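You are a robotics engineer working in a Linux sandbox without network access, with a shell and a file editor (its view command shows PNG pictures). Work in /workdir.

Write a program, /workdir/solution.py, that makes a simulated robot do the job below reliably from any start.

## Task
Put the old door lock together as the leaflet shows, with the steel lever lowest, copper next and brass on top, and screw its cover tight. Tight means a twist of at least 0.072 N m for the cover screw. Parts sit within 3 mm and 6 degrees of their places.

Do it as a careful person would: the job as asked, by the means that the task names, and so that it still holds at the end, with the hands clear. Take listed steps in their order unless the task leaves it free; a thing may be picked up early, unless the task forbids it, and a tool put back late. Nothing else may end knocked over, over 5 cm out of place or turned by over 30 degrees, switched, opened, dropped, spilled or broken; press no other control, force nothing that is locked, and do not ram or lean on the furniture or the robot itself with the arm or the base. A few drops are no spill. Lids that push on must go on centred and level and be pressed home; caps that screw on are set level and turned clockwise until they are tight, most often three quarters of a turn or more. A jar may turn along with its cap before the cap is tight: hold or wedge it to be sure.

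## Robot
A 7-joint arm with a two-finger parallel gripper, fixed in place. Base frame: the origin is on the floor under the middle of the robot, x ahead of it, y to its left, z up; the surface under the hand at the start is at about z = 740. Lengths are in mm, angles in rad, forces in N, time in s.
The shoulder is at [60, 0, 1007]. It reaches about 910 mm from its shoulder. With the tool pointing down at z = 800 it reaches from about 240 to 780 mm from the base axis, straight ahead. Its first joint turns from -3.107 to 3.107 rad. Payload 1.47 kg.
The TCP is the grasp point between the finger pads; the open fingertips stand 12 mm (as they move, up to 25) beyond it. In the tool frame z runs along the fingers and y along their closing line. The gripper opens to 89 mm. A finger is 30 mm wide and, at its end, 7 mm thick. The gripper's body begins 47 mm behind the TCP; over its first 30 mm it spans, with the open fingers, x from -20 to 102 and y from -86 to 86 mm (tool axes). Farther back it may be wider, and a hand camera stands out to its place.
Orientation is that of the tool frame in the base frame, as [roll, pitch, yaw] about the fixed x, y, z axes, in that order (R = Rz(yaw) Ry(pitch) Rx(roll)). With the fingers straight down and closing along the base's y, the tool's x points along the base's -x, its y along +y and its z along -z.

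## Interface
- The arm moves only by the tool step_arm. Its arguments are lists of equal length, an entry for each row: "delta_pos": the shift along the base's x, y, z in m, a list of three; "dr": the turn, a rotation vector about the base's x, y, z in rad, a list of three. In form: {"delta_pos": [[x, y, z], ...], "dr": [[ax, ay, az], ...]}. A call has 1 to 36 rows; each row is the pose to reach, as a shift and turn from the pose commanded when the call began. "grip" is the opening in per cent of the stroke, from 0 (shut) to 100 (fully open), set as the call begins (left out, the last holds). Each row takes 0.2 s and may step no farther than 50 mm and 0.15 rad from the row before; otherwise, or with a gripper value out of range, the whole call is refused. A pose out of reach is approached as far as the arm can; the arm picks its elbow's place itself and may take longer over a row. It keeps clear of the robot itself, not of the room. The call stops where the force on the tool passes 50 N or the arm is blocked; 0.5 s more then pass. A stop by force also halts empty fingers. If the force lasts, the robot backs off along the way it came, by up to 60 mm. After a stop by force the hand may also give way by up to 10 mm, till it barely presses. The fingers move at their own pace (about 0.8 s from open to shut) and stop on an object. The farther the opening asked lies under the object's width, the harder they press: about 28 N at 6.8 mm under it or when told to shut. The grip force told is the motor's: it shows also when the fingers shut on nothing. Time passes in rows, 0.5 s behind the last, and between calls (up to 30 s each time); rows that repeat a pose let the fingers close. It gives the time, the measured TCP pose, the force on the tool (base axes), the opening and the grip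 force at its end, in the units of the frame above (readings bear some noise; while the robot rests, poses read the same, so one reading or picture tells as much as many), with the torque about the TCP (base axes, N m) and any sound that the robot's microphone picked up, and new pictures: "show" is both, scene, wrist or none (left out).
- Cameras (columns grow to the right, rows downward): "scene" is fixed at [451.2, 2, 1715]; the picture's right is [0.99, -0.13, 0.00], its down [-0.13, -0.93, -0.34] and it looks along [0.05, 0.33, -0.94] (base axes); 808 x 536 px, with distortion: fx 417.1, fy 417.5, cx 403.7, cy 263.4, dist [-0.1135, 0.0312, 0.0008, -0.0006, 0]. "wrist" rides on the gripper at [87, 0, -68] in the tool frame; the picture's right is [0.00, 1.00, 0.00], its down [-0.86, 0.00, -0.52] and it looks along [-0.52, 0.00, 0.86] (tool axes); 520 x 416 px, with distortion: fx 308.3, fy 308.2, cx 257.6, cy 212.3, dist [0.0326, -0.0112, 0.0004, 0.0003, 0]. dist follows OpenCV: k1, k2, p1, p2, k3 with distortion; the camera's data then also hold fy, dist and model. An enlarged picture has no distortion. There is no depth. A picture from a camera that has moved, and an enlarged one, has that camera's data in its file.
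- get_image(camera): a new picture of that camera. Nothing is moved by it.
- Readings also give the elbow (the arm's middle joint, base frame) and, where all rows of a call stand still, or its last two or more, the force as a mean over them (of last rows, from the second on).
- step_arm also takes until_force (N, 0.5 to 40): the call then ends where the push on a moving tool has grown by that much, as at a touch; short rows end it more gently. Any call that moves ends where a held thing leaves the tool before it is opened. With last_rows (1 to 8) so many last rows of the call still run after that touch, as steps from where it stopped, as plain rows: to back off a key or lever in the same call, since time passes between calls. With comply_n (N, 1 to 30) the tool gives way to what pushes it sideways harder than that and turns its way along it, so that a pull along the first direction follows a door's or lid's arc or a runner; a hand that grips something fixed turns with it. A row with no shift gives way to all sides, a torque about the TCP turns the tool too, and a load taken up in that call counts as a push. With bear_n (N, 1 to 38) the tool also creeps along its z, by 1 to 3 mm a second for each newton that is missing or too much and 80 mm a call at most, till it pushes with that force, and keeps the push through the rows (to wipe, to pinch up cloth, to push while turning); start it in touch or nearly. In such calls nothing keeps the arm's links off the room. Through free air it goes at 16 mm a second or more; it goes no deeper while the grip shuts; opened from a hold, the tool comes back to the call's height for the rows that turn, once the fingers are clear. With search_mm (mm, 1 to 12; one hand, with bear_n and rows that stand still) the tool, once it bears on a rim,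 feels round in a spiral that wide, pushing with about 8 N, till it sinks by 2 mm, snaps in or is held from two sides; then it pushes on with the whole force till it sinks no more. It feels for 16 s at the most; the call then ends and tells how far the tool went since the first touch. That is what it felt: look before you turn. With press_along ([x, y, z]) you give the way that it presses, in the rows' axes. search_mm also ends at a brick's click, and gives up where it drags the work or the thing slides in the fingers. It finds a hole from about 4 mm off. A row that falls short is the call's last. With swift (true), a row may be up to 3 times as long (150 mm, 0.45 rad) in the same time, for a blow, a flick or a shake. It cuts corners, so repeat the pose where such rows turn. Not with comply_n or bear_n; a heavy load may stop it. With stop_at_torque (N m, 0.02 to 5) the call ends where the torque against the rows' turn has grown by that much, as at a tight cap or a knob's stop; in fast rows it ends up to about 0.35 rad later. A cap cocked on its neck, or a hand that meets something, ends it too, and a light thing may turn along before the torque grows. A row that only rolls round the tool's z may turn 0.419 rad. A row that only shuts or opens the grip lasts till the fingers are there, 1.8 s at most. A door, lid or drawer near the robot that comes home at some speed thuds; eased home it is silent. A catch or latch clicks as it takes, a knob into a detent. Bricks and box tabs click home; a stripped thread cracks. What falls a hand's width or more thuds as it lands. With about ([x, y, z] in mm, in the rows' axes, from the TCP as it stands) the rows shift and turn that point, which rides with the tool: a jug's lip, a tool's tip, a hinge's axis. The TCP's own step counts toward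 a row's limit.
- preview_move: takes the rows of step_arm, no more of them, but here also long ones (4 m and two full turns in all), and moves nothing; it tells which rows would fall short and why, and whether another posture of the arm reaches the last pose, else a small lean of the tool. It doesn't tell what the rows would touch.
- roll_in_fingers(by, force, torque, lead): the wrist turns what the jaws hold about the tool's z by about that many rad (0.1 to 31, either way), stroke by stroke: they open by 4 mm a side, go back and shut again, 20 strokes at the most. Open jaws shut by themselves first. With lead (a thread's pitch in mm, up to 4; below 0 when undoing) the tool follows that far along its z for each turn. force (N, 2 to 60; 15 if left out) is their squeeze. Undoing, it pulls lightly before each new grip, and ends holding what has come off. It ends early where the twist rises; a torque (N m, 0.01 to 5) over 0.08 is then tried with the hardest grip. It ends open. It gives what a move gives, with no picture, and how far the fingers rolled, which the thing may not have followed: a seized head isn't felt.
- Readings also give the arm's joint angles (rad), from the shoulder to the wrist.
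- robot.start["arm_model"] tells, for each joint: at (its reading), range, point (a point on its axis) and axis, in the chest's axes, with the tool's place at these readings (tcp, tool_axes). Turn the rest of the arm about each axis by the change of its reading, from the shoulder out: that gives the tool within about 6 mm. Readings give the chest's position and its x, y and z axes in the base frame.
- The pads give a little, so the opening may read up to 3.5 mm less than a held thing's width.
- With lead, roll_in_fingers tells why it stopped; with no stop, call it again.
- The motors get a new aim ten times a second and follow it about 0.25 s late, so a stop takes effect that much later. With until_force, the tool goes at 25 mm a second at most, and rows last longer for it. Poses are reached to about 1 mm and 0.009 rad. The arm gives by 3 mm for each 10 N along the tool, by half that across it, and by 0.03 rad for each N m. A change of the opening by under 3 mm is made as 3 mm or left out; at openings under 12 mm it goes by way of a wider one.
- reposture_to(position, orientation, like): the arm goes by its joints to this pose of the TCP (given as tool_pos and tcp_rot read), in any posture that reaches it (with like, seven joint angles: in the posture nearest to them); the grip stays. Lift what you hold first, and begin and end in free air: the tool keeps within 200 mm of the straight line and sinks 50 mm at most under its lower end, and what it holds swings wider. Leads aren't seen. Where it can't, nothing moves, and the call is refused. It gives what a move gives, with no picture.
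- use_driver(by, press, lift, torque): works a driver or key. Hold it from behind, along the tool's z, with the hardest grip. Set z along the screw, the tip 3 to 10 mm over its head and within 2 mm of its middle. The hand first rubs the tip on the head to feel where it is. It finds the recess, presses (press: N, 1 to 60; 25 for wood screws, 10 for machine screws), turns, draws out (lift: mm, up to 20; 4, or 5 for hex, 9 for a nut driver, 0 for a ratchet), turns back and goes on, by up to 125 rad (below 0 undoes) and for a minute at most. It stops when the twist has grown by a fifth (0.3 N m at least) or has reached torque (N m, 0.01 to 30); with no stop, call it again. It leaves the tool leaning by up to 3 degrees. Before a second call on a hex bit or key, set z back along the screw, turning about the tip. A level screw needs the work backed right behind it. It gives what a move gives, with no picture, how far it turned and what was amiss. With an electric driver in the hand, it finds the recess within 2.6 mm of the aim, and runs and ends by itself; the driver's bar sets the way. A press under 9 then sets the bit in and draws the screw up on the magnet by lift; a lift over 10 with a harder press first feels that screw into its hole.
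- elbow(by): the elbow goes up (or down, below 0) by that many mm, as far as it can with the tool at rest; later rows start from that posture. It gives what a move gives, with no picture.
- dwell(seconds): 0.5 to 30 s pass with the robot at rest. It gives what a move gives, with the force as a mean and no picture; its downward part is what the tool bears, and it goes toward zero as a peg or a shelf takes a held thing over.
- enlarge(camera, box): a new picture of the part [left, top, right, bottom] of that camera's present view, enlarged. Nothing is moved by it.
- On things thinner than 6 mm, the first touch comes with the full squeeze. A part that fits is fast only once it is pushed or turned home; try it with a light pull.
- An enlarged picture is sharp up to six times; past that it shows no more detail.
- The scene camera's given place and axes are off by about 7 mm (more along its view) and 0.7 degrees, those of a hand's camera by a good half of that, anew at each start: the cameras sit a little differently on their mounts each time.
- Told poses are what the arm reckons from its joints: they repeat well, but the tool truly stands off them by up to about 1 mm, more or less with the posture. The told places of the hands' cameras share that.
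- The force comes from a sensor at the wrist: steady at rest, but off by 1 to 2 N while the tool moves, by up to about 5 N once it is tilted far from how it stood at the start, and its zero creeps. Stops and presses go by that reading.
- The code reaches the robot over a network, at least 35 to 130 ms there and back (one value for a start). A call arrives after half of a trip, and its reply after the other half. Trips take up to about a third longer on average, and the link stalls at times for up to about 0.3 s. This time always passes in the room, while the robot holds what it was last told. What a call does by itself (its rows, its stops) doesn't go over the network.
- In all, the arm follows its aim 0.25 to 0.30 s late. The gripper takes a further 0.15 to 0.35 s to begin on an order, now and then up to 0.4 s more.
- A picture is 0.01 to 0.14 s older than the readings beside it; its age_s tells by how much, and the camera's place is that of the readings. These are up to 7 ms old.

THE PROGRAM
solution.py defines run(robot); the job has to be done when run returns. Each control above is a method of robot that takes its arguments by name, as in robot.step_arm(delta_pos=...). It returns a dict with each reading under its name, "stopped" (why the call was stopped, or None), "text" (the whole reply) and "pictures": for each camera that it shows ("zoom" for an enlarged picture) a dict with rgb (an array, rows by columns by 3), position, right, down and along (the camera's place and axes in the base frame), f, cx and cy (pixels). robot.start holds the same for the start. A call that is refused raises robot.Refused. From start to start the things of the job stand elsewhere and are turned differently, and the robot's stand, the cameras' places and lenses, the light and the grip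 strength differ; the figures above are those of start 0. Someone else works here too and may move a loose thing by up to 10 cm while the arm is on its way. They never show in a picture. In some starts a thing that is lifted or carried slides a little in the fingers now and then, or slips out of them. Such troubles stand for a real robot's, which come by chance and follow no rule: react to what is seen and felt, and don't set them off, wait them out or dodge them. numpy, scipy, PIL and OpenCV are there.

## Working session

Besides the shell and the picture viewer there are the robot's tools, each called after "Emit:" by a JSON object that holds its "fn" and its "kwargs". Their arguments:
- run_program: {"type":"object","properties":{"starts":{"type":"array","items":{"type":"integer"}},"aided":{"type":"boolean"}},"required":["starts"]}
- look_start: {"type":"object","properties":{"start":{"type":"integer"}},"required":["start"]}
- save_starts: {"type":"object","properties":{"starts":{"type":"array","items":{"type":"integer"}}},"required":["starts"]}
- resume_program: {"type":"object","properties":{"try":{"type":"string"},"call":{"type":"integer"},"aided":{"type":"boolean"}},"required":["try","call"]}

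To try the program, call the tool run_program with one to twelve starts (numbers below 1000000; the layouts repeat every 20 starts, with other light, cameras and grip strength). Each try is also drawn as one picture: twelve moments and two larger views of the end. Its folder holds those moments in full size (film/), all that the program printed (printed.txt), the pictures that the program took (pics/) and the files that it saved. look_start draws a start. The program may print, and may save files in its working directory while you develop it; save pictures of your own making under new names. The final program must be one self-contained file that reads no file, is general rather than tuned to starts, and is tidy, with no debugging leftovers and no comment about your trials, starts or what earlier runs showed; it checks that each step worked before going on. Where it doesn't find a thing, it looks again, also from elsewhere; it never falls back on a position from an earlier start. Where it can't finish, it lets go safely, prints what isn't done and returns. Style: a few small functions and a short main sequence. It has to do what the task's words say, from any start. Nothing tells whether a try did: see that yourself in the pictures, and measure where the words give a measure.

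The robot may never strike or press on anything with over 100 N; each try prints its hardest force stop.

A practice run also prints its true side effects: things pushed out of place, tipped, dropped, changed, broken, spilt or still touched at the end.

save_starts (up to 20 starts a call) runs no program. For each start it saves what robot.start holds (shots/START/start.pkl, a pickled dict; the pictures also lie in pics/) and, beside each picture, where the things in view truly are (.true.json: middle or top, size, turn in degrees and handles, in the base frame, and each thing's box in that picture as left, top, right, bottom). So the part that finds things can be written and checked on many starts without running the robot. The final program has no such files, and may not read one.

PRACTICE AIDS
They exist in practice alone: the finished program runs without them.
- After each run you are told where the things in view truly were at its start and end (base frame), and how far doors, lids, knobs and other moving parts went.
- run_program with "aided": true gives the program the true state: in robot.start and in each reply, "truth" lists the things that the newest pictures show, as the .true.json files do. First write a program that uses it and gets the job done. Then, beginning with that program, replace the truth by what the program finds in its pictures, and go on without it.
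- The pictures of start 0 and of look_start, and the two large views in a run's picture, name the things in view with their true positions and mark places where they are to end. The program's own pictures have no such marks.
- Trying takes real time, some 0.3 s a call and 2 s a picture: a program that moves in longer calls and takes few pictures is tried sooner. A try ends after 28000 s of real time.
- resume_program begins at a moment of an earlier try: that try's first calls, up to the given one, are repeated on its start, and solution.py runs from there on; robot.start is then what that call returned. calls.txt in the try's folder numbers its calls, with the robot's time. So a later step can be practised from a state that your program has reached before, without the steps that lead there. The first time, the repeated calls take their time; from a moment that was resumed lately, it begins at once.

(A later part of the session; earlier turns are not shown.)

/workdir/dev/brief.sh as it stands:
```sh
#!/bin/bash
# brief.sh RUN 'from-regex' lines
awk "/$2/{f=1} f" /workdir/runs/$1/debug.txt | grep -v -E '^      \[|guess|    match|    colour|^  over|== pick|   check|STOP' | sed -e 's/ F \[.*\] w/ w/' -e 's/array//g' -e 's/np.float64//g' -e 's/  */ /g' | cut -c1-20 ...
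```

Emit:
{"fn": "run_program", "kwargs": {"starts": [40,41,42,43,44,45,46,47,48,49,50,51]}}

```text
start 40: the program ran to its end; ended at 1857 s after 742 calls; force stops 0; side effects: none; picture: runs/024_start40/film.png
truly, at the start (base frame, mm): latch bolt middle [450.0, 659.0, 747.0], turned -43.0 degrees; dead bolt middle [300.0, 596.0, 748.0], turned -42.0 degrees; spindle hub middle [585.0, 406.0, 750.0], turned -23.0 degrees; steel lever middle [219.0, 481.0, 755.0], turned -45.0 degrees; copper lever middle [258.0, 520.0, 755.0], turned -45.0 degrees; brass lever middle [179.0, 441.0, 755.0], turned -45.0 degrees; lock cover middle [526.0, 131.0, 748.0], turned -48.0 degrees; knob rose middle [656.0, 323.0, 744.0], turned -17.0 degrees; door knob middle [668.0, 194.0, 781.0], turned -45.0 degrees; door key middle [612.0, 251.0, 777.0], turned -45.0 degrees; cover screw middle [566.0, 297.0, 766.0], turned -45.0 degrees; cross screwdriver middle [319.0, 300.0, 755.0], turned 136.0 degrees; acorn finial middle [21.0, 622.0, 778.0], turned -45.0 degrees; acorn finial middle [64.0, 665.0, 778.0], turned -45.0 degrees; end post middle [113.0, 714.0, 820.0], turned -45.0 degrees; end post middle [159.0, 760.0, 820.0], turned -45.0 degrees
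truly, at the end (base frame, mm): latch bolt middle [417.0, 432.0, 768.0], turned -45.0 degrees; dead bolt middle [402.0, 381.0, 769.0], turned -45.0 degrees; spindle hub middle [471.0, 376.0, 771.0], turned 135.0 degrees; lock cover middle [428.0, 378.0, 785.0], turned -45.0 degrees; knob rose middle [656.0, 323.0, 744.0], turned -17.0 degrees; door knob middle [668.0, 194.0, 781.0], turned -45.0 degrees; door key middle [612.0, 251.0, 777.0], turned -45.0 degrees; cover screw middle [451.0, 382.0, 784.0], turned -131.0 degrees; cross screwdriver middle [319.0, 300.0, 755.0], turned 136.0 degrees; leaflet middle [715.0, 508.0, 873.0], turned -38.0 degrees
Mishap with the hub: it was no longer where it had been seen
Mishap with the dead bolt: stopped in row 6: the held thing left the tool; the commanded p
Mishap with the brass lever: it is not in the fingers
Mishap with the brass lever: stopped in row 8: the held thing left the tool; the commanded
Mishap with the screw: stopped in row 20: the held thing left the tool; the commanded pose
Mishap with the screw: it was not found
Mishap with the screw: it was not found
Mishap with the screw: it was not found
Mishap with the screw: it was no longer where it had been seen
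Mishap with the screw: the fingers did not shut on it
Mishap with the screw: it was no longer where it had been seen
Mishap with the screw: it was no longer where it had been seen
Not done: screw, rose, key, knob; the screw could not be handled

start 41: the program ran to its end; ended at 1149 s after 620 calls; force stops 0; side effects: none; picture: runs/024_start41/film.png
truly, at the start (base frame, mm): latch bolt middle [347.0, 672.0, 747.0], turned -23.0 degrees; dead bolt middle [318.0, 572.0, 748.0], turned -33.0 degrees; spindle hub middle [612.0, 363.0, 750.0], turned -59.0 degrees; steel lever middle [219.0, 481.0, 755.0], turned -45.0 degrees; copper lever middle [258.0, 520.0, 755.0], turned -45.0 degrees; brass lever middle [179.0, 441.0, 755.0], turned -45.0 degrees; lock cover middle [541.0, 119.0, 748.0], turned -25.0 degrees; knob rose middle [732.0, 298.0, 744.0], turned -35.0 degrees; door knob middle [668.0, 194.0, 781.0], turned -45.0 degrees; door key middle [612.0, 251.0, 777.0], turned -45.0 degrees; cover screw middle [566.0, 297.0, 766.0], turned -45.0 degrees; cross screwdriver middle [310.0, 267.0, 755.0], turned 134.0 degrees; acorn finial middle [21.0, 622.0, 778.0], turned -45.0 degrees
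truly, at the end (base frame, mm): latch bolt middle [417.0, 431.0, 768.0], turned -44.0 degrees; dead bolt middle [402.0, 381.0, 769.0], turned -45.0 degrees; lock cover middle [428.0, 378.0, 785.0], turned -45.0 degrees; knob rose middle [472.0, 377.0, 785.0], turned -12.0 degrees; door knob middle [472.0, 377.0, 801.0], turned -46.0 degrees; door key middle [401.0, 346.0, 794.0], turned -45.0 degrees; cover screw middle [409.0, 410.0, 774.0], turned 69.0 degrees; cross screwdriver middle [309.0, 266.0, 755.0], turned 134.0 degrees; leaflet middle [682.0, 599.0, 873.0], turned -55.0 degrees
Mishap with the latch bolt: stopped in row 8: the held thing left the tool; the commanded 
The lock is put together; its screw held 0.18 N m.

start 42: the program ran to its end; ended at 986 s after 580 calls; force stops 0; side effects: none; picture: runs/024_start42/film.png
truly, at the start (base frame, mm): latch bolt middle [368.0, 650.0, 747.0], turned -42.0 degrees; dead bolt middle [324.0, 557.0, 748.0], turned -34.0 degrees; spindle hub middle [560.0, 454.0, 750.0], turned -69.0 degrees; steel lever middle [219.0, 481.0, 755.0], turned -45.0 degrees; copper lever middle [258.0, 521.0, 755.0], turned -45.0 degrees; brass lever middle [179.0, 441.0, 755.0], turned -45.0 degrees; lock cover middle [520.0, 125.0, 748.0], turned -62.0 degrees; knob rose middle [742.0, 280.0, 744.0], turned -59.0 degrees; door knob middle [668.0, 194.0, 781.0], turned -45.0 degrees; door key middle [612.0, 251.0, 777.0], turned -45.0 degrees; cover screw middle [566.0, 297.0, 766.0], turned -45.0 degrees; cross screwdriver middle [308.0, 296.0, 755.0], turned 147.0 degrees
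truly, at the end (base frame, mm): latch bolt middle [417.0, 432.0, 768.0], turned -45.0 degrees; dead bolt middle [402.0, 382.0, 769.0], turned -45.0 degrees; lock cover middle [428.0, 378.0, 785.0], turned -45.0 degrees; knob rose middle [471.0, 376.0, 785.0], turned -44.0 degrees; door knob middle [471.0, 377.0, 801.0], turned -46.0 degrees; door key middle [400.0, 346.0, 794.0], turned -45.0 degrees; cover screw middle [409.0, 410.0, 774.0], turned 33.0 degrees; cross screwdriver middle [305.0, 294.0, 755.0], turned 128.0 degrees; leaflet middle [692.0, 587.0, 873.0], turned -57.0 degrees
The lock is put together; its screw held 0.22 N m.

start 43: the program ran to its end; ended at 1021 s after 598 calls; force stops 0; side effects: none; picture: runs/024_start43/film.png
truly, at the start (base frame, mm): latch bolt middle [444.0, 657.0, 747.0], turned -38.0 degrees; dead bolt middle [282.0, 625.0, 748.0], turned -41.0 degrees; spindle hub middle [578.0, 401.0, 750.0], turned -62.0 degrees; steel lever middle [219.0, 481.0, 755.0], turned -45.0 degrees; copper lever middle [263.0, 509.0, 755.0], turned -50.0 degrees; brass lever middle [179.0, 441.0, 755.0], turned -45.0 degrees; lock cover middle [548.0, 129.0, 748.0], turned -42.0 degrees; knob rose middle [706.0, 269.0, 744.0], turned -42.0 degrees; door knob middle [668.0, 194.0, 781.0], turned -45.0 degrees; door key middle [612.0, 251.0, 777.0], turned -45.0 degrees; cover screw middle [566.0, 297.0, 766.0], turned -45.0 degrees; cross screwdriver middle [335.0, 298.0, 755.0], turned 127.0 degrees; leaflet middle [709.0, 475.0, 873.0], turned -44.0 degrees
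truly, at the end (base frame, mm): latch bolt middle [417.0, 432.0, 768.0], turned -45.0 degrees; dead bolt middle [402.0, 382.0, 769.0], turned -45.0 degrees; lock cover middle [428.0, 379.0, 785.0], turned -45.0 degrees; knob rose middle [472.0, 377.0, 785.0], turned -87.0 degrees; door knob middle [472.0, 377.0, 801.0], turned -45.0 degrees; door key middle [401.0, 346.0, 794.0], turned -45.0 degrees; cover screw middle [409.0, 410.0, 774.0], turned 56.0 degrees; cross screwdriver middle [340.0, 293.0, 755.0], turned 129.0 degrees; leaflet middle [709.0, 475.0, 873.0], turned -44.0 degrees
The lock is put together; its screw held 0.18 N m.

start 44: the program ran to its end; ended at 964 s after 544 calls; force stops 0; side effects: none; picture: runs/024_start44/film.png
truly, at the start (base frame, mm): latch bolt middle [693.0, 211.0, 747.0], turned -93.0 degrees; dead bolt middle [636.0, 192.0, 748.0], turned -82.0 degrees; spindle hub middle [698.0, -226.0, 750.0], turned -57.0 degrees; steel lever middle [495.0, 185.0, 755.0], turned -90.0 degrees; copper lever middle [557.0, 185.0, 755.0], turned -89.0 degrees; brass lever middle [438.0, 185.0, 755.0], turned -90.0 degrees; lock cover middle [471.0, -289.0, 748.0], turned -78.0 degrees; knob rose middle [789.0, -243.0, 744.0], turned -80.0 degrees; door knob middle [610.0, -335.0, 781.0], turned -90.0 degrees; door key middle [610.0, -255.0, 777.0], turned -90.0 degrees; cover screw middle [610.0, -190.0, 766.0], turned -90.0 degrees; cross screwdriver middle [433.0, -53.0, 755.0], turned 91.0 degrees
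truly, at the end (base frame, mm): latch bolt middle [600.0, 11.0, 768.0], turned -91.0 degrees; dead bolt middle [554.0, -14.0, 769.0], turned -90.0 degrees; lock cover middle [570.0, -35.0, 785.0], turned -90.0 degrees; knob rose middle [600.0, -68.0, 785.0], turned -88.0 degrees; door knob middle [600.0, -68.0, 801.0], turned -90.0 degrees; door key middle [528.0, -38.0, 794.0], turned -91.0 degrees; cover screw middle [579.0, 1.0, 774.0], turned -6.0 degrees; cross screwdriver middle [431.0, -53.0, 755.0], turned 91.0 degrees; leaflet middle [836.0, 39.0, 873.0], turned -90.0 degrees
The lock is put together; its screw held 0.22 N m.

start 45: the program ran to its end; ended at 1180 s after 675 calls; force stops 0; side effects: none; picture: runs/024_start45/film.png
truly, at the start (base frame, mm): latch bolt middle [329.0, 655.0, 747.0], turned -57.0 degrees; dead bolt middle [313.0, 557.0, 748.0], turned -47.0 degrees; spindle hub middle [684.0, 340.0, 750.0], turned -48.0 degrees; steel lever middle [219.0, 481.0, 755.0], turned -45.0 degrees; copper lever middle [258.0, 521.0, 755.0], turned -45.0 degrees; brass lever middle [179.0, 441.0, 755.0], turned -45.0 degrees; lock cover middle [544.0, 141.0, 748.0], turned -53.0 degrees; knob rose middle [724.0, 237.0, 744.0], turned -53.0 degrees; door knob middle [668.0, 194.0, 781.0], turned -45.0 degrees; door key middle [612.0, 251.0, 777.0], turned -45.0 degrees; cover screw middle [566.0, 297.0, 766.0], turned -45.0 degrees; cross screwdriver middle [300.0, 295.0, 755.0], turned 130.0 degrees; acorn finial middle [21.0, 622.0, 778.0], turned -45.0 degrees
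truly, at the end (base frame, mm): latch bolt middle [416.0, 432.0, 768.0], turned -45.0 degrees; dead bolt middle [402.0, 382.0, 769.0], turned -45.0 degrees; lock cover middle [428.0, 378.0, 785.0], turned -45.0 degrees; knob rose middle [472.0, 377.0, 785.0], turned -38.0 degrees; door knob middle [472.0, 377.0, 801.0], turned -44.0 degrees; door key middle [401.0, 345.0, 794.0], turned -46.0 degrees; cover screw middle [409.0, 410.0, 774.0], turned 40.0 degrees; cross screwdriver middle [302.0, 296.0, 748.0], turned 129.0 degrees; leaflet middle [616.0, 637.0, 873.0], turned -33.0 degrees
Mishap with the screwdriver: stopped in row 9: the held thing left the tool; the commanded
Mishap with the rose: the arm fell short
The lock is put together; its screw held 0.21 N m.

start 46: the program ran to its end; ended at 103 s after 44 calls; force stops 0; side effects: none; picture: runs/024_start46/film.png
truly, at the start (base frame, mm): latch bolt middle [402.0, 619.0, 747.0], turned -51.0 degrees; dead bolt middle [318.0, 559.0, 748.0], turned -32.0 degrees; spindle hub middle [598.0, 365.0, 750.0], turned -29.0 degrees; steel lever middle [219.0, 481.0, 755.0], turned -45.0 degrees; copper lever middle [256.0, 531.0, 755.0], turned -45.0 degrees; brass lever middle [179.0, 441.0, 755.0], turned -45.0 degrees; lock cover middle [544.0, 149.0, 748.0], turned -52.0 degrees; knob rose middle [674.0, 333.0, 744.0], turned -58.0 degrees; door knob middle [668.0, 194.0, 781.0], turned -45.0 degrees; door key middle [612.0, 251.0, 777.0], turned -45.0 degrees; cover screw middle [566.0, 297.0, 766.0], turned -45.0 degrees; acorn finial middle [21.0, 622.0, 778.0], turned -45.0 degrees; acorn finial middle [64.0, 665.0, 778.0], turned -45.0 degrees; cross screwdriver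 middle [336.0, 268.0, 755.0], turned 142.0 degrees; end post middle [113.0, 714.0, 820.0], turned -45.0 degrees
truly, at the end (base frame, mm): latch bolt middle [402.0, 619.0, 747.0], turned -51.0 degrees; dead bolt middle [318.0, 559.0, 748.0], turned -32.0 degrees; spindle hub middle [598.0, 365.0, 750.0], turned -29.0 degrees; steel lever middle [219.0, 481.0, 755.0], turned -45.0 degrees; copper lever middle [256.0, 531.0, 755.0], turned -45.0 degrees; brass lever middle [179.0, 441.0, 755.0], turned -45.0 degrees; lock cover middle [544.0, 149.0, 748.0], turned -52.0 degrees; knob rose middle [674.0, 333.0, 744.0], turned -58.0 degrees; door knob middle [668.0, 194.0, 781.0], turned -45.0 degrees; door key middle [612.0, 251.0, 777.0], turned -45.0 degrees; cover screw middle [566.0, 297.0, 766.0], turned -45.0 degrees; end post middle [159.0, 760.0, 820.0], turned -45.0 degrees; leaflet middle [704.0, 531.0, 873.0], turned -49.0 degrees; end post middle [113.0, 714.0, 820.0], turned -45.0 degrees; cross screwdriver middle [336.0, 268.0, 755.0], turned 142.0 degrees; acorn finial middle [64.0, 665.0, 778.0], turned -45.0 degrees
Not done: hub, dead bolt, latch bolt, steel lever, copper lever, brass lever, cover, screw

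start 47: the program ran to its end; ended at 1084 s after 614 calls; force stops 0; side effects: none; picture: runs/024_start47/film.png
truly, at the start (base frame, mm): latch bolt middle [292.0, 642.0, 747.0], turned -49.0 degrees; dead bolt middle [318.0, 545.0, 748.0], turned -46.0 degrees; spindle hub middle [679.0, 337.0, 750.0], turned -42.0 degrees; steel lever middle [219.0, 481.0, 755.0], turned -45.0 degrees; copper lever middle [258.0, 520.0, 755.0], turned -45.0 degrees; brass lever middle [179.0, 441.0, 755.0], turned -45.0 degrees; lock cover middle [560.0, 147.0, 748.0], turned -45.0 degrees; knob rose middle [734.0, 315.0, 744.0], turned -43.0 degrees; door knob middle [668.0, 194.0, 781.0], turned -45.0 degrees; door key middle [612.0, 251.0, 777.0], turned -45.0 degrees; cover screw middle [566.0, 297.0, 766.0], turned -45.0 degrees; cross screwdriver middle [333.0, 249.0, 755.0], turned 137.0 degrees
truly, at the end (base frame, mm): latch bolt middle [417.0, 431.0, 768.0], turned -44.0 degrees; dead bolt middle [402.0, 381.0, 769.0], turned -45.0 degrees; lock cover middle [428.0, 378.0, 785.0], turned -45.0 degrees; knob rose middle [472.0, 377.0, 785.0], turned -20.0 degrees; door knob middle [471.0, 377.0, 801.0], turned -45.0 degrees; door key middle [400.0, 346.0, 794.0], turned -45.0 degrees; cover screw middle [409.0, 410.0, 774.0], turned 46.0 degrees; cross screwdriver middle [332.0, 248.0, 755.0], turned 138.0 degrees; leaflet middle [593.0, 615.0, 873.0], turned -40.0 degrees
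Mishap with the copper lever: stopped in row 3: the held thing left the tool; the commande
The lock is put together; its screw held 0.18 N m.

start 48: the program ran to its end; ended at 1018 s after 600 calls; force stops 0; side effects: none; picture: runs/024_start48/film.png
truly, at the start (base frame, mm): latch bolt middle [363.0, 683.0, 747.0], turned -13.0 degrees; dead bolt middle [284.0, 578.0, 748.0], turned -48.0 degrees; spindle hub middle [557.0, 452.0, 750.0], turned -31.0 degrees; steel lever middle [229.0, 476.0, 755.0], turned -48.0 degrees; copper lever middle [258.0, 520.0, 755.0], turned -45.0 degrees; brass lever middle [179.0, 441.0, 755.0], turned -45.0 degrees; lock cover middle [528.0, 150.0, 748.0], turned -52.0 degrees; knob rose middle [700.0, 274.0, 744.0], turned -32.0 degrees; door knob middle [668.0, 194.0, 781.0], turned -45.0 degrees; door key middle [612.0, 251.0, 777.0], turned -45.0 degrees; cover screw middle [566.0, 297.0, 766.0], turned -45.0 degrees; cross screwdriver middle [304.0, 317.0, 755.0], turned 118.0 degrees
truly, at the end (base frame, mm): latch bolt middle [417.0, 432.0, 768.0], turned -45.0 degrees; dead bolt middle [402.0, 381.0, 769.0], turned -45.0 degrees; lock cover middle [428.0, 378.0, 785.0], turned -45.0 degrees; knob rose middle [472.0, 377.0, 785.0], turned -61.0 degrees; door knob middle [472.0, 377.0, 801.0], turned -45.0 degrees; door key middle [400.0, 346.0, 794.0], turned -46.0 degrees; cover screw middle [409.0, 410.0, 774.0], turned 46.0 degrees; cross screwdriver middle [304.0, 317.0, 755.0], turned 118.0 degrees; leaflet middle [710.0, 550.0, 873.0], turned -54.0 degrees
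The lock is put together; its screw held 0.22 N m.

start 49: the program ran to its end; ended at 1027 s after 604 calls; force stops 0; side effects: none; picture: runs/024_start49/film.png
truly, at the start (base frame, mm): latch bolt middle [387.0, 653.0, 747.0], turned -53.0 degrees; dead bolt middle [275.0, 628.0, 748.0], turned -47.0 degrees; spindle hub middle [671.0, 331.0, 750.0], turned -60.0 degrees; steel lever middle [219.0, 481.0, 755.0], turned -45.0 degrees; copper lever middle [258.0, 520.0, 755.0], turned -45.0 degrees; brass lever middle [187.0, 435.0, 755.0], turned -48.0 degrees; lock cover middle [539.0, 135.0, 748.0], turned -65.0 degrees; knob rose middle [759.0, 316.0, 744.0], turned -71.0 degrees; door knob middle [668.0, 194.0, 781.0], turned -45.0 degrees; door key middle [612.0, 251.0, 777.0], turned -45.0 degrees; cover screw middle [566.0, 297.0, 766.0], turned -45.0 degrees; cross screwdriver middle [333.0, 290.0, 755.0], turned 130.0 degrees
truly, at the end (base frame, mm): latch bolt middle [417.0, 432.0, 768.0], turned -45.0 degrees; dead bolt middle [402.0, 382.0, 769.0], turned -45.0 degrees; lock cover middle [428.0, 378.0, 785.0], turned -45.0 degrees; knob rose middle [472.0, 376.0, 785.0], turned -71.0 degrees; door knob middle [471.0, 377.0, 801.0], turned -46.0 degrees; door key middle [401.0, 346.0, 794.0], turned -45.0 degrees; cover screw middle [409.0, 410.0, 774.0], turned 51.0 degrees; cross screwdriver middle [342.0, 292.0, 755.0], turned 130.0 degrees; leaflet middle [652.0, 575.0, 873.0], turned -45.0 degrees
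The lock is put together; its screw held 0.18 N m.

start 50: the program ran to its end; ended at 980 s after 576 calls; force stops 0; side effects: none; picture: runs/024_start50/film.png
truly, at the start (base frame, mm): latch bolt middle [394.0, 559.0, 747.0], turned -37.0 degrees; dead bolt middle [269.0, 612.0, 748.0], turned -50.0 degrees; spindle hub middle [636.0, 335.0, 750.0], turned -23.0 degrees; steel lever middle [219.0, 481.0, 755.0], turned -45.0 degrees; copper lever middle [258.0, 520.0, 755.0], turned -45.0 degrees; brass lever middle [175.0, 451.0, 755.0], turned -48.0 degrees; lock cover middle [548.0, 143.0, 748.0], turned -60.0 degrees; knob rose middle [680.0, 291.0, 744.0], turned -22.0 degrees; door knob middle [668.0, 194.0, 781.0], turned -45.0 degrees; door key middle [612.0, 251.0, 777.0], turned -45.0 degrees; cover screw middle [566.0, 297.0, 766.0], turned -45.0 degrees; cross screwdriver middle [350.0, 266.0, 755.0], turned 123.0 degrees
truly, at the end (base frame, mm): latch bolt middle [417.0, 431.0, 768.0], turned -45.0 degrees; dead bolt middle [402.0, 381.0, 769.0], turned -45.0 degrees; lock cover middle [428.0, 378.0, 785.0], turned -45.0 degrees; knob rose middle [472.0, 377.0, 785.0], turned -22.0 degrees; door knob middle [472.0, 377.0, 801.0], turned -45.0 degrees; door key middle [401.0, 345.0, 794.0], turned -45.0 degrees; cover screw middle [409.0, 410.0, 774.0], turned 39.0 degrees; cross screwdriver middle [348.0, 266.0, 755.0], turned 124.0 degrees; leaflet middle [566.0, 638.0, 873.0], turned -36.0 degrees
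The lock is put together; its screw held 0.24 N m.

start 51: the program ran to its end; ended at 1007 s after 572 calls; force stops 0; side effects: none; picture: runs/024_start51/film.png
truly, at the start (base frame, mm): latch bolt middle [430.0, 572.0, 747.0], turned -36.0 degrees; dead bolt middle [308.0, 570.0, 748.0], turned -39.0 degrees; spindle hub middle [647.0, 306.0, 750.0], turned -52.0 degrees; steel lever middle [219.0, 481.0, 755.0], turned -45.0 degrees; copper lever middle [258.0, 520.0, 755.0], turned -45.0 degrees; brass lever middle [179.0, 441.0, 755.0], turned -45.0 degrees; lock cover middle [541.0, 153.0, 748.0], turned -45.0 degrees; knob rose middle [742.0, 300.0, 744.0], turned -43.0 degrees; door knob middle [668.0, 194.0, 781.0], turned -45.0 degrees; door key middle [612.0, 251.0, 777.0], turned -45.0 degrees; cover screw middle [566.0, 297.0, 766.0], turned -45.0 degrees
truly, at the end (base frame, mm): latch bolt middle [417.0, 432.0, 768.0], turned -45.0 degrees; dead bolt middle [403.0, 381.0, 769.0], turned -45.0 degrees; lock cover middle [429.0, 378.0, 785.0], turned -45.0 degrees; knob rose middle [473.0, 376.0, 785.0], turned -21.0 degrees; door knob middle [472.0, 377.0, 801.0], turned -45.0 degrees; door key middle [402.0, 346.0, 794.0], turned -45.0 degrees; cover screw middle [409.0, 410.0, 774.0], turned 40.0 degrees; leaflet middle [620.0, 598.0, 873.0], turned -49.0 degrees; cross screwdriver middle [272.0, 286.0, 755.0], turned 134.0 degrees
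The lock is put together; its screw held 0.17 N m.
```

```bash
cd /workdir; cut -c1-150 runs/024_start46/debug.txt | tail -42; echo; dev/brief.sh 024_start40 '== put screw' 70 | cut -c1-190
```

```text
      [6] CASE fit 0.43 at [428. 386. 754.] moved [ 0.36 -3.7   0.03] [-0.19 -0.24 -0.44] 0.6s
      [7] CASE fit 0.37 at [428. 386. 753.] moved [ 0.38 -3.77 -0.16] [ 0.13  0.19 -0.44] 0.6s
      [8] CASE fit 0.66 at [428. 388. 764.] moved [ 0.23 -1.9   2.07] [ 0.34  0.28 -0.46] 0.6s
      [9] CASE fit 0.55 at [428. 388. 764.] moved [ 0.22 -1.87  2.05] [-0.31 -0.31 -0.46] 0.7s
      [10] CASE fit 0.65 at [428. 388. 764.] moved [ 0.23 -1.9  -5.88] [ 0.33  0.27 -0.46] 0.6s
      [11] CASE fit 0.54 at [428. 388. 764.] moved [ 0.23 -1.88 -5.89] [-0.3  -0.31 -0.46] 0.5s
      [12] CASE fit 0.44 at [428. 384. 756.] moved [ 0.7  -3.86  0.25] [ 0.8  -0.22 -0.21] 0.5s
      [13] CASE fit 0.70 at [427. 386. 761.] moved [-0.62 -2.18  1.74] [ 0.22  0.28 -0.25] 0.5s
      [14] CASE fit 0.70 at [427. 386. 761.] moved [-0.62 -2.18 -2.25] [ 0.23  0.28 -0.25] 0.5s
      [15] CASE fit 0.46 at [428. 385. 767.] moved [ 0.7  -3.15 -0.7 ] [-0.52 -0.06 -0.23] 0.4s
      [16] CASE fit 0.38 at [429. 384. 770.] moved [ 1.66 -3.92 -1.94] [-0.78  0.09 -0.22] 0.5s
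      [17] CASE fit 0.70 at [427. 386. 761.] moved [ 0.   -0.    0.01] [ 0.01  0.02 -0.  ] 0.4s
      [18] CASE fit 0.38 at [424. 386. 755.] moved [-4.01 -1.93  1.37] [-0.52 -0.31 -0.02] 0.6s
      [19] CASE fit 0.45 at [428. 384. 758.] moved [ 0.53 -4.47  0.47] [ 0.89  0.01 -0.21] 0.6s
      [20] CASE fit 0.69 at [427. 385. 762.] moved [-0.74 -2.88  0.14] [ 0.25  0.26 -0.24] 0.7s
      [21] CASE fit 0.47 at [428. 384. 765.] moved [ 0.46 -3.76 -0.17] [-0.42 -0.03 -0.22] 0.6s
      [22] CASE fit 0.35 at [427. 385. 769.] moved [-0.06 -2.97 -0.59] [-1.14 -0.17 -0.25] 0.5s
      [23] CASE fit 0.69 at [427. 385. 762.] moved [ 0.01 -0.01  0.03] [-0.04  0.02 -0.  ] 0.4s
      [24] CASE fit 0.26 at [435. 385. 755.] moved [ 7.32 -3.15  1.23] [ 0.6  -1.02 -0.22] 0.5s
      [25] CASE fit 0.37 at [432. 381. 758.] moved [ 4.11 -7.38  0.37] [-0.1  -0.19 -0.37] 0.5s
      [26] CASE fit 0.64 at [435. 379. 762.] moved [ 7.29 -8.96  0.53] [ 0.17 -0.82 -0.24] 0.5s
      [27] CASE fit 0.39 at [436. 374. 767.] moved [  8.39 -13.94   0.99] [ 0.09 -0.93 -0.28] 0.5s
      [28] CASE fit 0.17 at [437. 377. 769.] moved [  9.53 -11.6   -1.  ] [ 0.35 -0.09  0.49] 0.5s
      [29] CASE fit 0.65 at [435. 379. 762.] moved [-0.04  0.04 -0.01] [ 0.   -0.05 -0.01] 0.4s
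      [30] CASE fit 0.41 at [425. 377. 756.] moved [ -2.28 -11.38   2.32] [ 0.13 -0.39 -0.22] 0.6s
      [31] CASE fit 0.45 at [423. 376. 761.] moved [ -4.9  -11.8    2.51] [-0.02  0.36 -0.16] 0.5s
      [32] CASE fit 0.59 at [422. 376. 762.] moved [ -5.19 -11.86  -0.53] [-0.67  0.2  -0.19] 0.6s
      [33] CASE fit 0.37 at [423. 377. 765.] moved [ -4.66 -10.8   -0.86] [-0.   -0.28 -0.09] 0.8s
      [34] CASE fit 0.32 at [424. 379. 770.] moved [-3.85 -9.39  0.13] [ 0.39 -1.02 -0.07] 1.0s
      [35] CASE fit 0.61 at [422. 376. 762.] moved [0.01 0.01 0.01] [-0.06  0.01 -0.01] 0.7s
   lowered -0.37 [-0.04  0.01] t 65.8 F [0.0, 0.2, 0.7] M [-0.03, -0.01, 0.0] w 13.7
calibrated [428.35 378.97 761.31] -44.89 [4.13 1.62 1.54] [-0.49  0.45  0.18]
  over [  0 170] 420
      [36] LEAFLET fit 0.87 at [ 89. 305. 112.] moved [88.66  3.06  0.01] [-0.   0.  -4.2] 0.3s
  over [-210  130] 300
  over [-210  -70] 300
  over [   0 -140] 300
  over [240 -90] 300
  over [240 130] 300
  over [20 90] 300
  over [-210  130] 300
Not done: hub, dead bolt, latch bolt, steel lever, copper lever, brass lever, cover, screw, rose, key, knob; the arm fell short

== put screw 939.7
Mishap with the screw: stopped in row 20: the held thing left the tool; the commanded pose is now the measured one
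 unwind [0.757, 0.304, 0.065, 1.916, 0.002, 0.899, -0.768]
 -> [0.714, -0.328, 0.089, 2.101, -0.005, 0.951, 0.082]
 changes [-15. 12.] [[-32, -26], [80, -186], [292, -70], [228, -122]]
 inspected screw 0.24 (([387.5, 380. , 775.1]), 'up', ([-0.13, 0.35, 0.93]), -97, 'log', 638) []
 found screw None []
Mishap with the screw: it was not found
 unwind [0.915, 0.18, -0.145, 2.204, -0.019, 0.333, 0.093]
 -> [0.744, -0.328, 0.063, 2.1, -0.021, 0.953, 0.099]
 changes [-15. 12.] [[-32, -26], [-68, 26], [244, -126], [292, -74]]
 inspected screw 0.27 (([383.7, 379.7, 786.8]), 'up', ([ 0.19, 0.18, -0.96]), -84, 'log', 788) []
 found screw None []
Mishap with the screw: it was not found
 unwind [1.007, 0.129, -0.237, 2.171, -0.01, 0.426, 0.084]
 -> [0.724, -0.328, 0.079, 2.101, -0.01, 0.951, 0.087]
 changes [-15. 12.] [[-32, -26], [-68, 26], [248, -130], [292, -90]]
 inspected screw 0.25 (([388.9, 377.4, 775.1]), 'up', ([ 0.5 , -0.02, 0.87]), -14, 'log', 929) []
 found screw None []
Mishap with the screw: it was not found
 unwind [0.96, 0.082, -0.19, 2.129, -0.03, 0.517, 0.098]
 -> [0.724, -0.332, 0.079, 2.105, -0.007, 0.944, 0.084]
 changes [-15. 12.] [[-32, -26], [12, 10], [-68, 26], [292, -70]]
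 inspected screw 0.4 (([372.8, 388.5, 781. ]), 'up', ([-0.98, 0.18, 0.03]), -143, 'log', 1064) []
 inspected screw 0.28 (([455.8, 379.3, 792.3]), 'up', ([-0.11, 0.32, -0.94]), 38, 'log', 1182) []
 plan pinch 8.6 tip [ 0. 1. 13.] pitch 18 slant 10 roll -89 play 9 clash [0, 0, 19] up [-0.98 0.18 0.03]
Mishap with the screw: it was no longer where it had been seen
 unwind [1.126, 0.41, -0.115, 1.745, -0.237, 1.243, 1.855]
 -> [0.723, -0.328, 0.082, 2.101, -0.012, 0.953, 0.087]
 changes [-48. -31.] [[-40, -30], [196, -70], [292, -74]]
 inspected screw 0.43 (([372.7, 388.5, 781.8]), 'up', ([-0.99, -0.01, 0.1 ]), 130, 'log', 1307) []
 plan pinch 8.6 tip [-10. 0. 12.] pitch 63 slant -1 roll -93 play 9 clash [0, 0, 8] up [-0.99 -0.01 0.1 ]
 lowered 1.37 [0.97 0.02] t 1599.4 w 17.6
 shut 0.0
Mishap with the screw: the fingers did not shut on it
 unwind [1.278, 0.703, 0.066, 1.663, -0.908, 1.588, 2.522]
 -> [0.749, -0.33, 0.058, 2.105, -0.017, 0.946, 0.093]
 changes [-48. -31.] [[-40, -30], [-64, 26], [-48, -154], [84, 98]]
 inspected screw 0.46 (([372.8, 388.6, 780.8]), 'up', ([-1. , -0.01, 0.03]), 119, 'log', 1433) []
 plan pinch 8.6 tip [-0. -2. 15.] pitch -9 slant 0 roll 88 play 9 clash [0, 0, 20] up [-1. -0.01 0.03]
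Mishap with the screw: it was no longer where it had been seen
 unwind [0.953, 0.216, 0.019, 2.042, -0.204, 0.911, -1.26]
 -> [0.764, -0.323, 0.044, 2.094, -0.023, 0.958, 0.094]
 changes [-48. -31.] [[-40, -30], [-116, -90], [-188, -94], [240, -126]]
 inspected screw 0.4 (([372.9, 388.4, 781.3]), 'up', ([-0.98, -0.19, 0.03]), 55, 'log', 1560) []
 plan pinch 8.6 tip [-0. -2. 15.] pitch -9 slant 11 roll 87 play 9 clash [0, 0, 43] up [-0.98 -0.19 0.03]
Mishap with the screw: it was no longer where it had been seen
Not done: screw, rose, key, knob; the screw could not be handled
```

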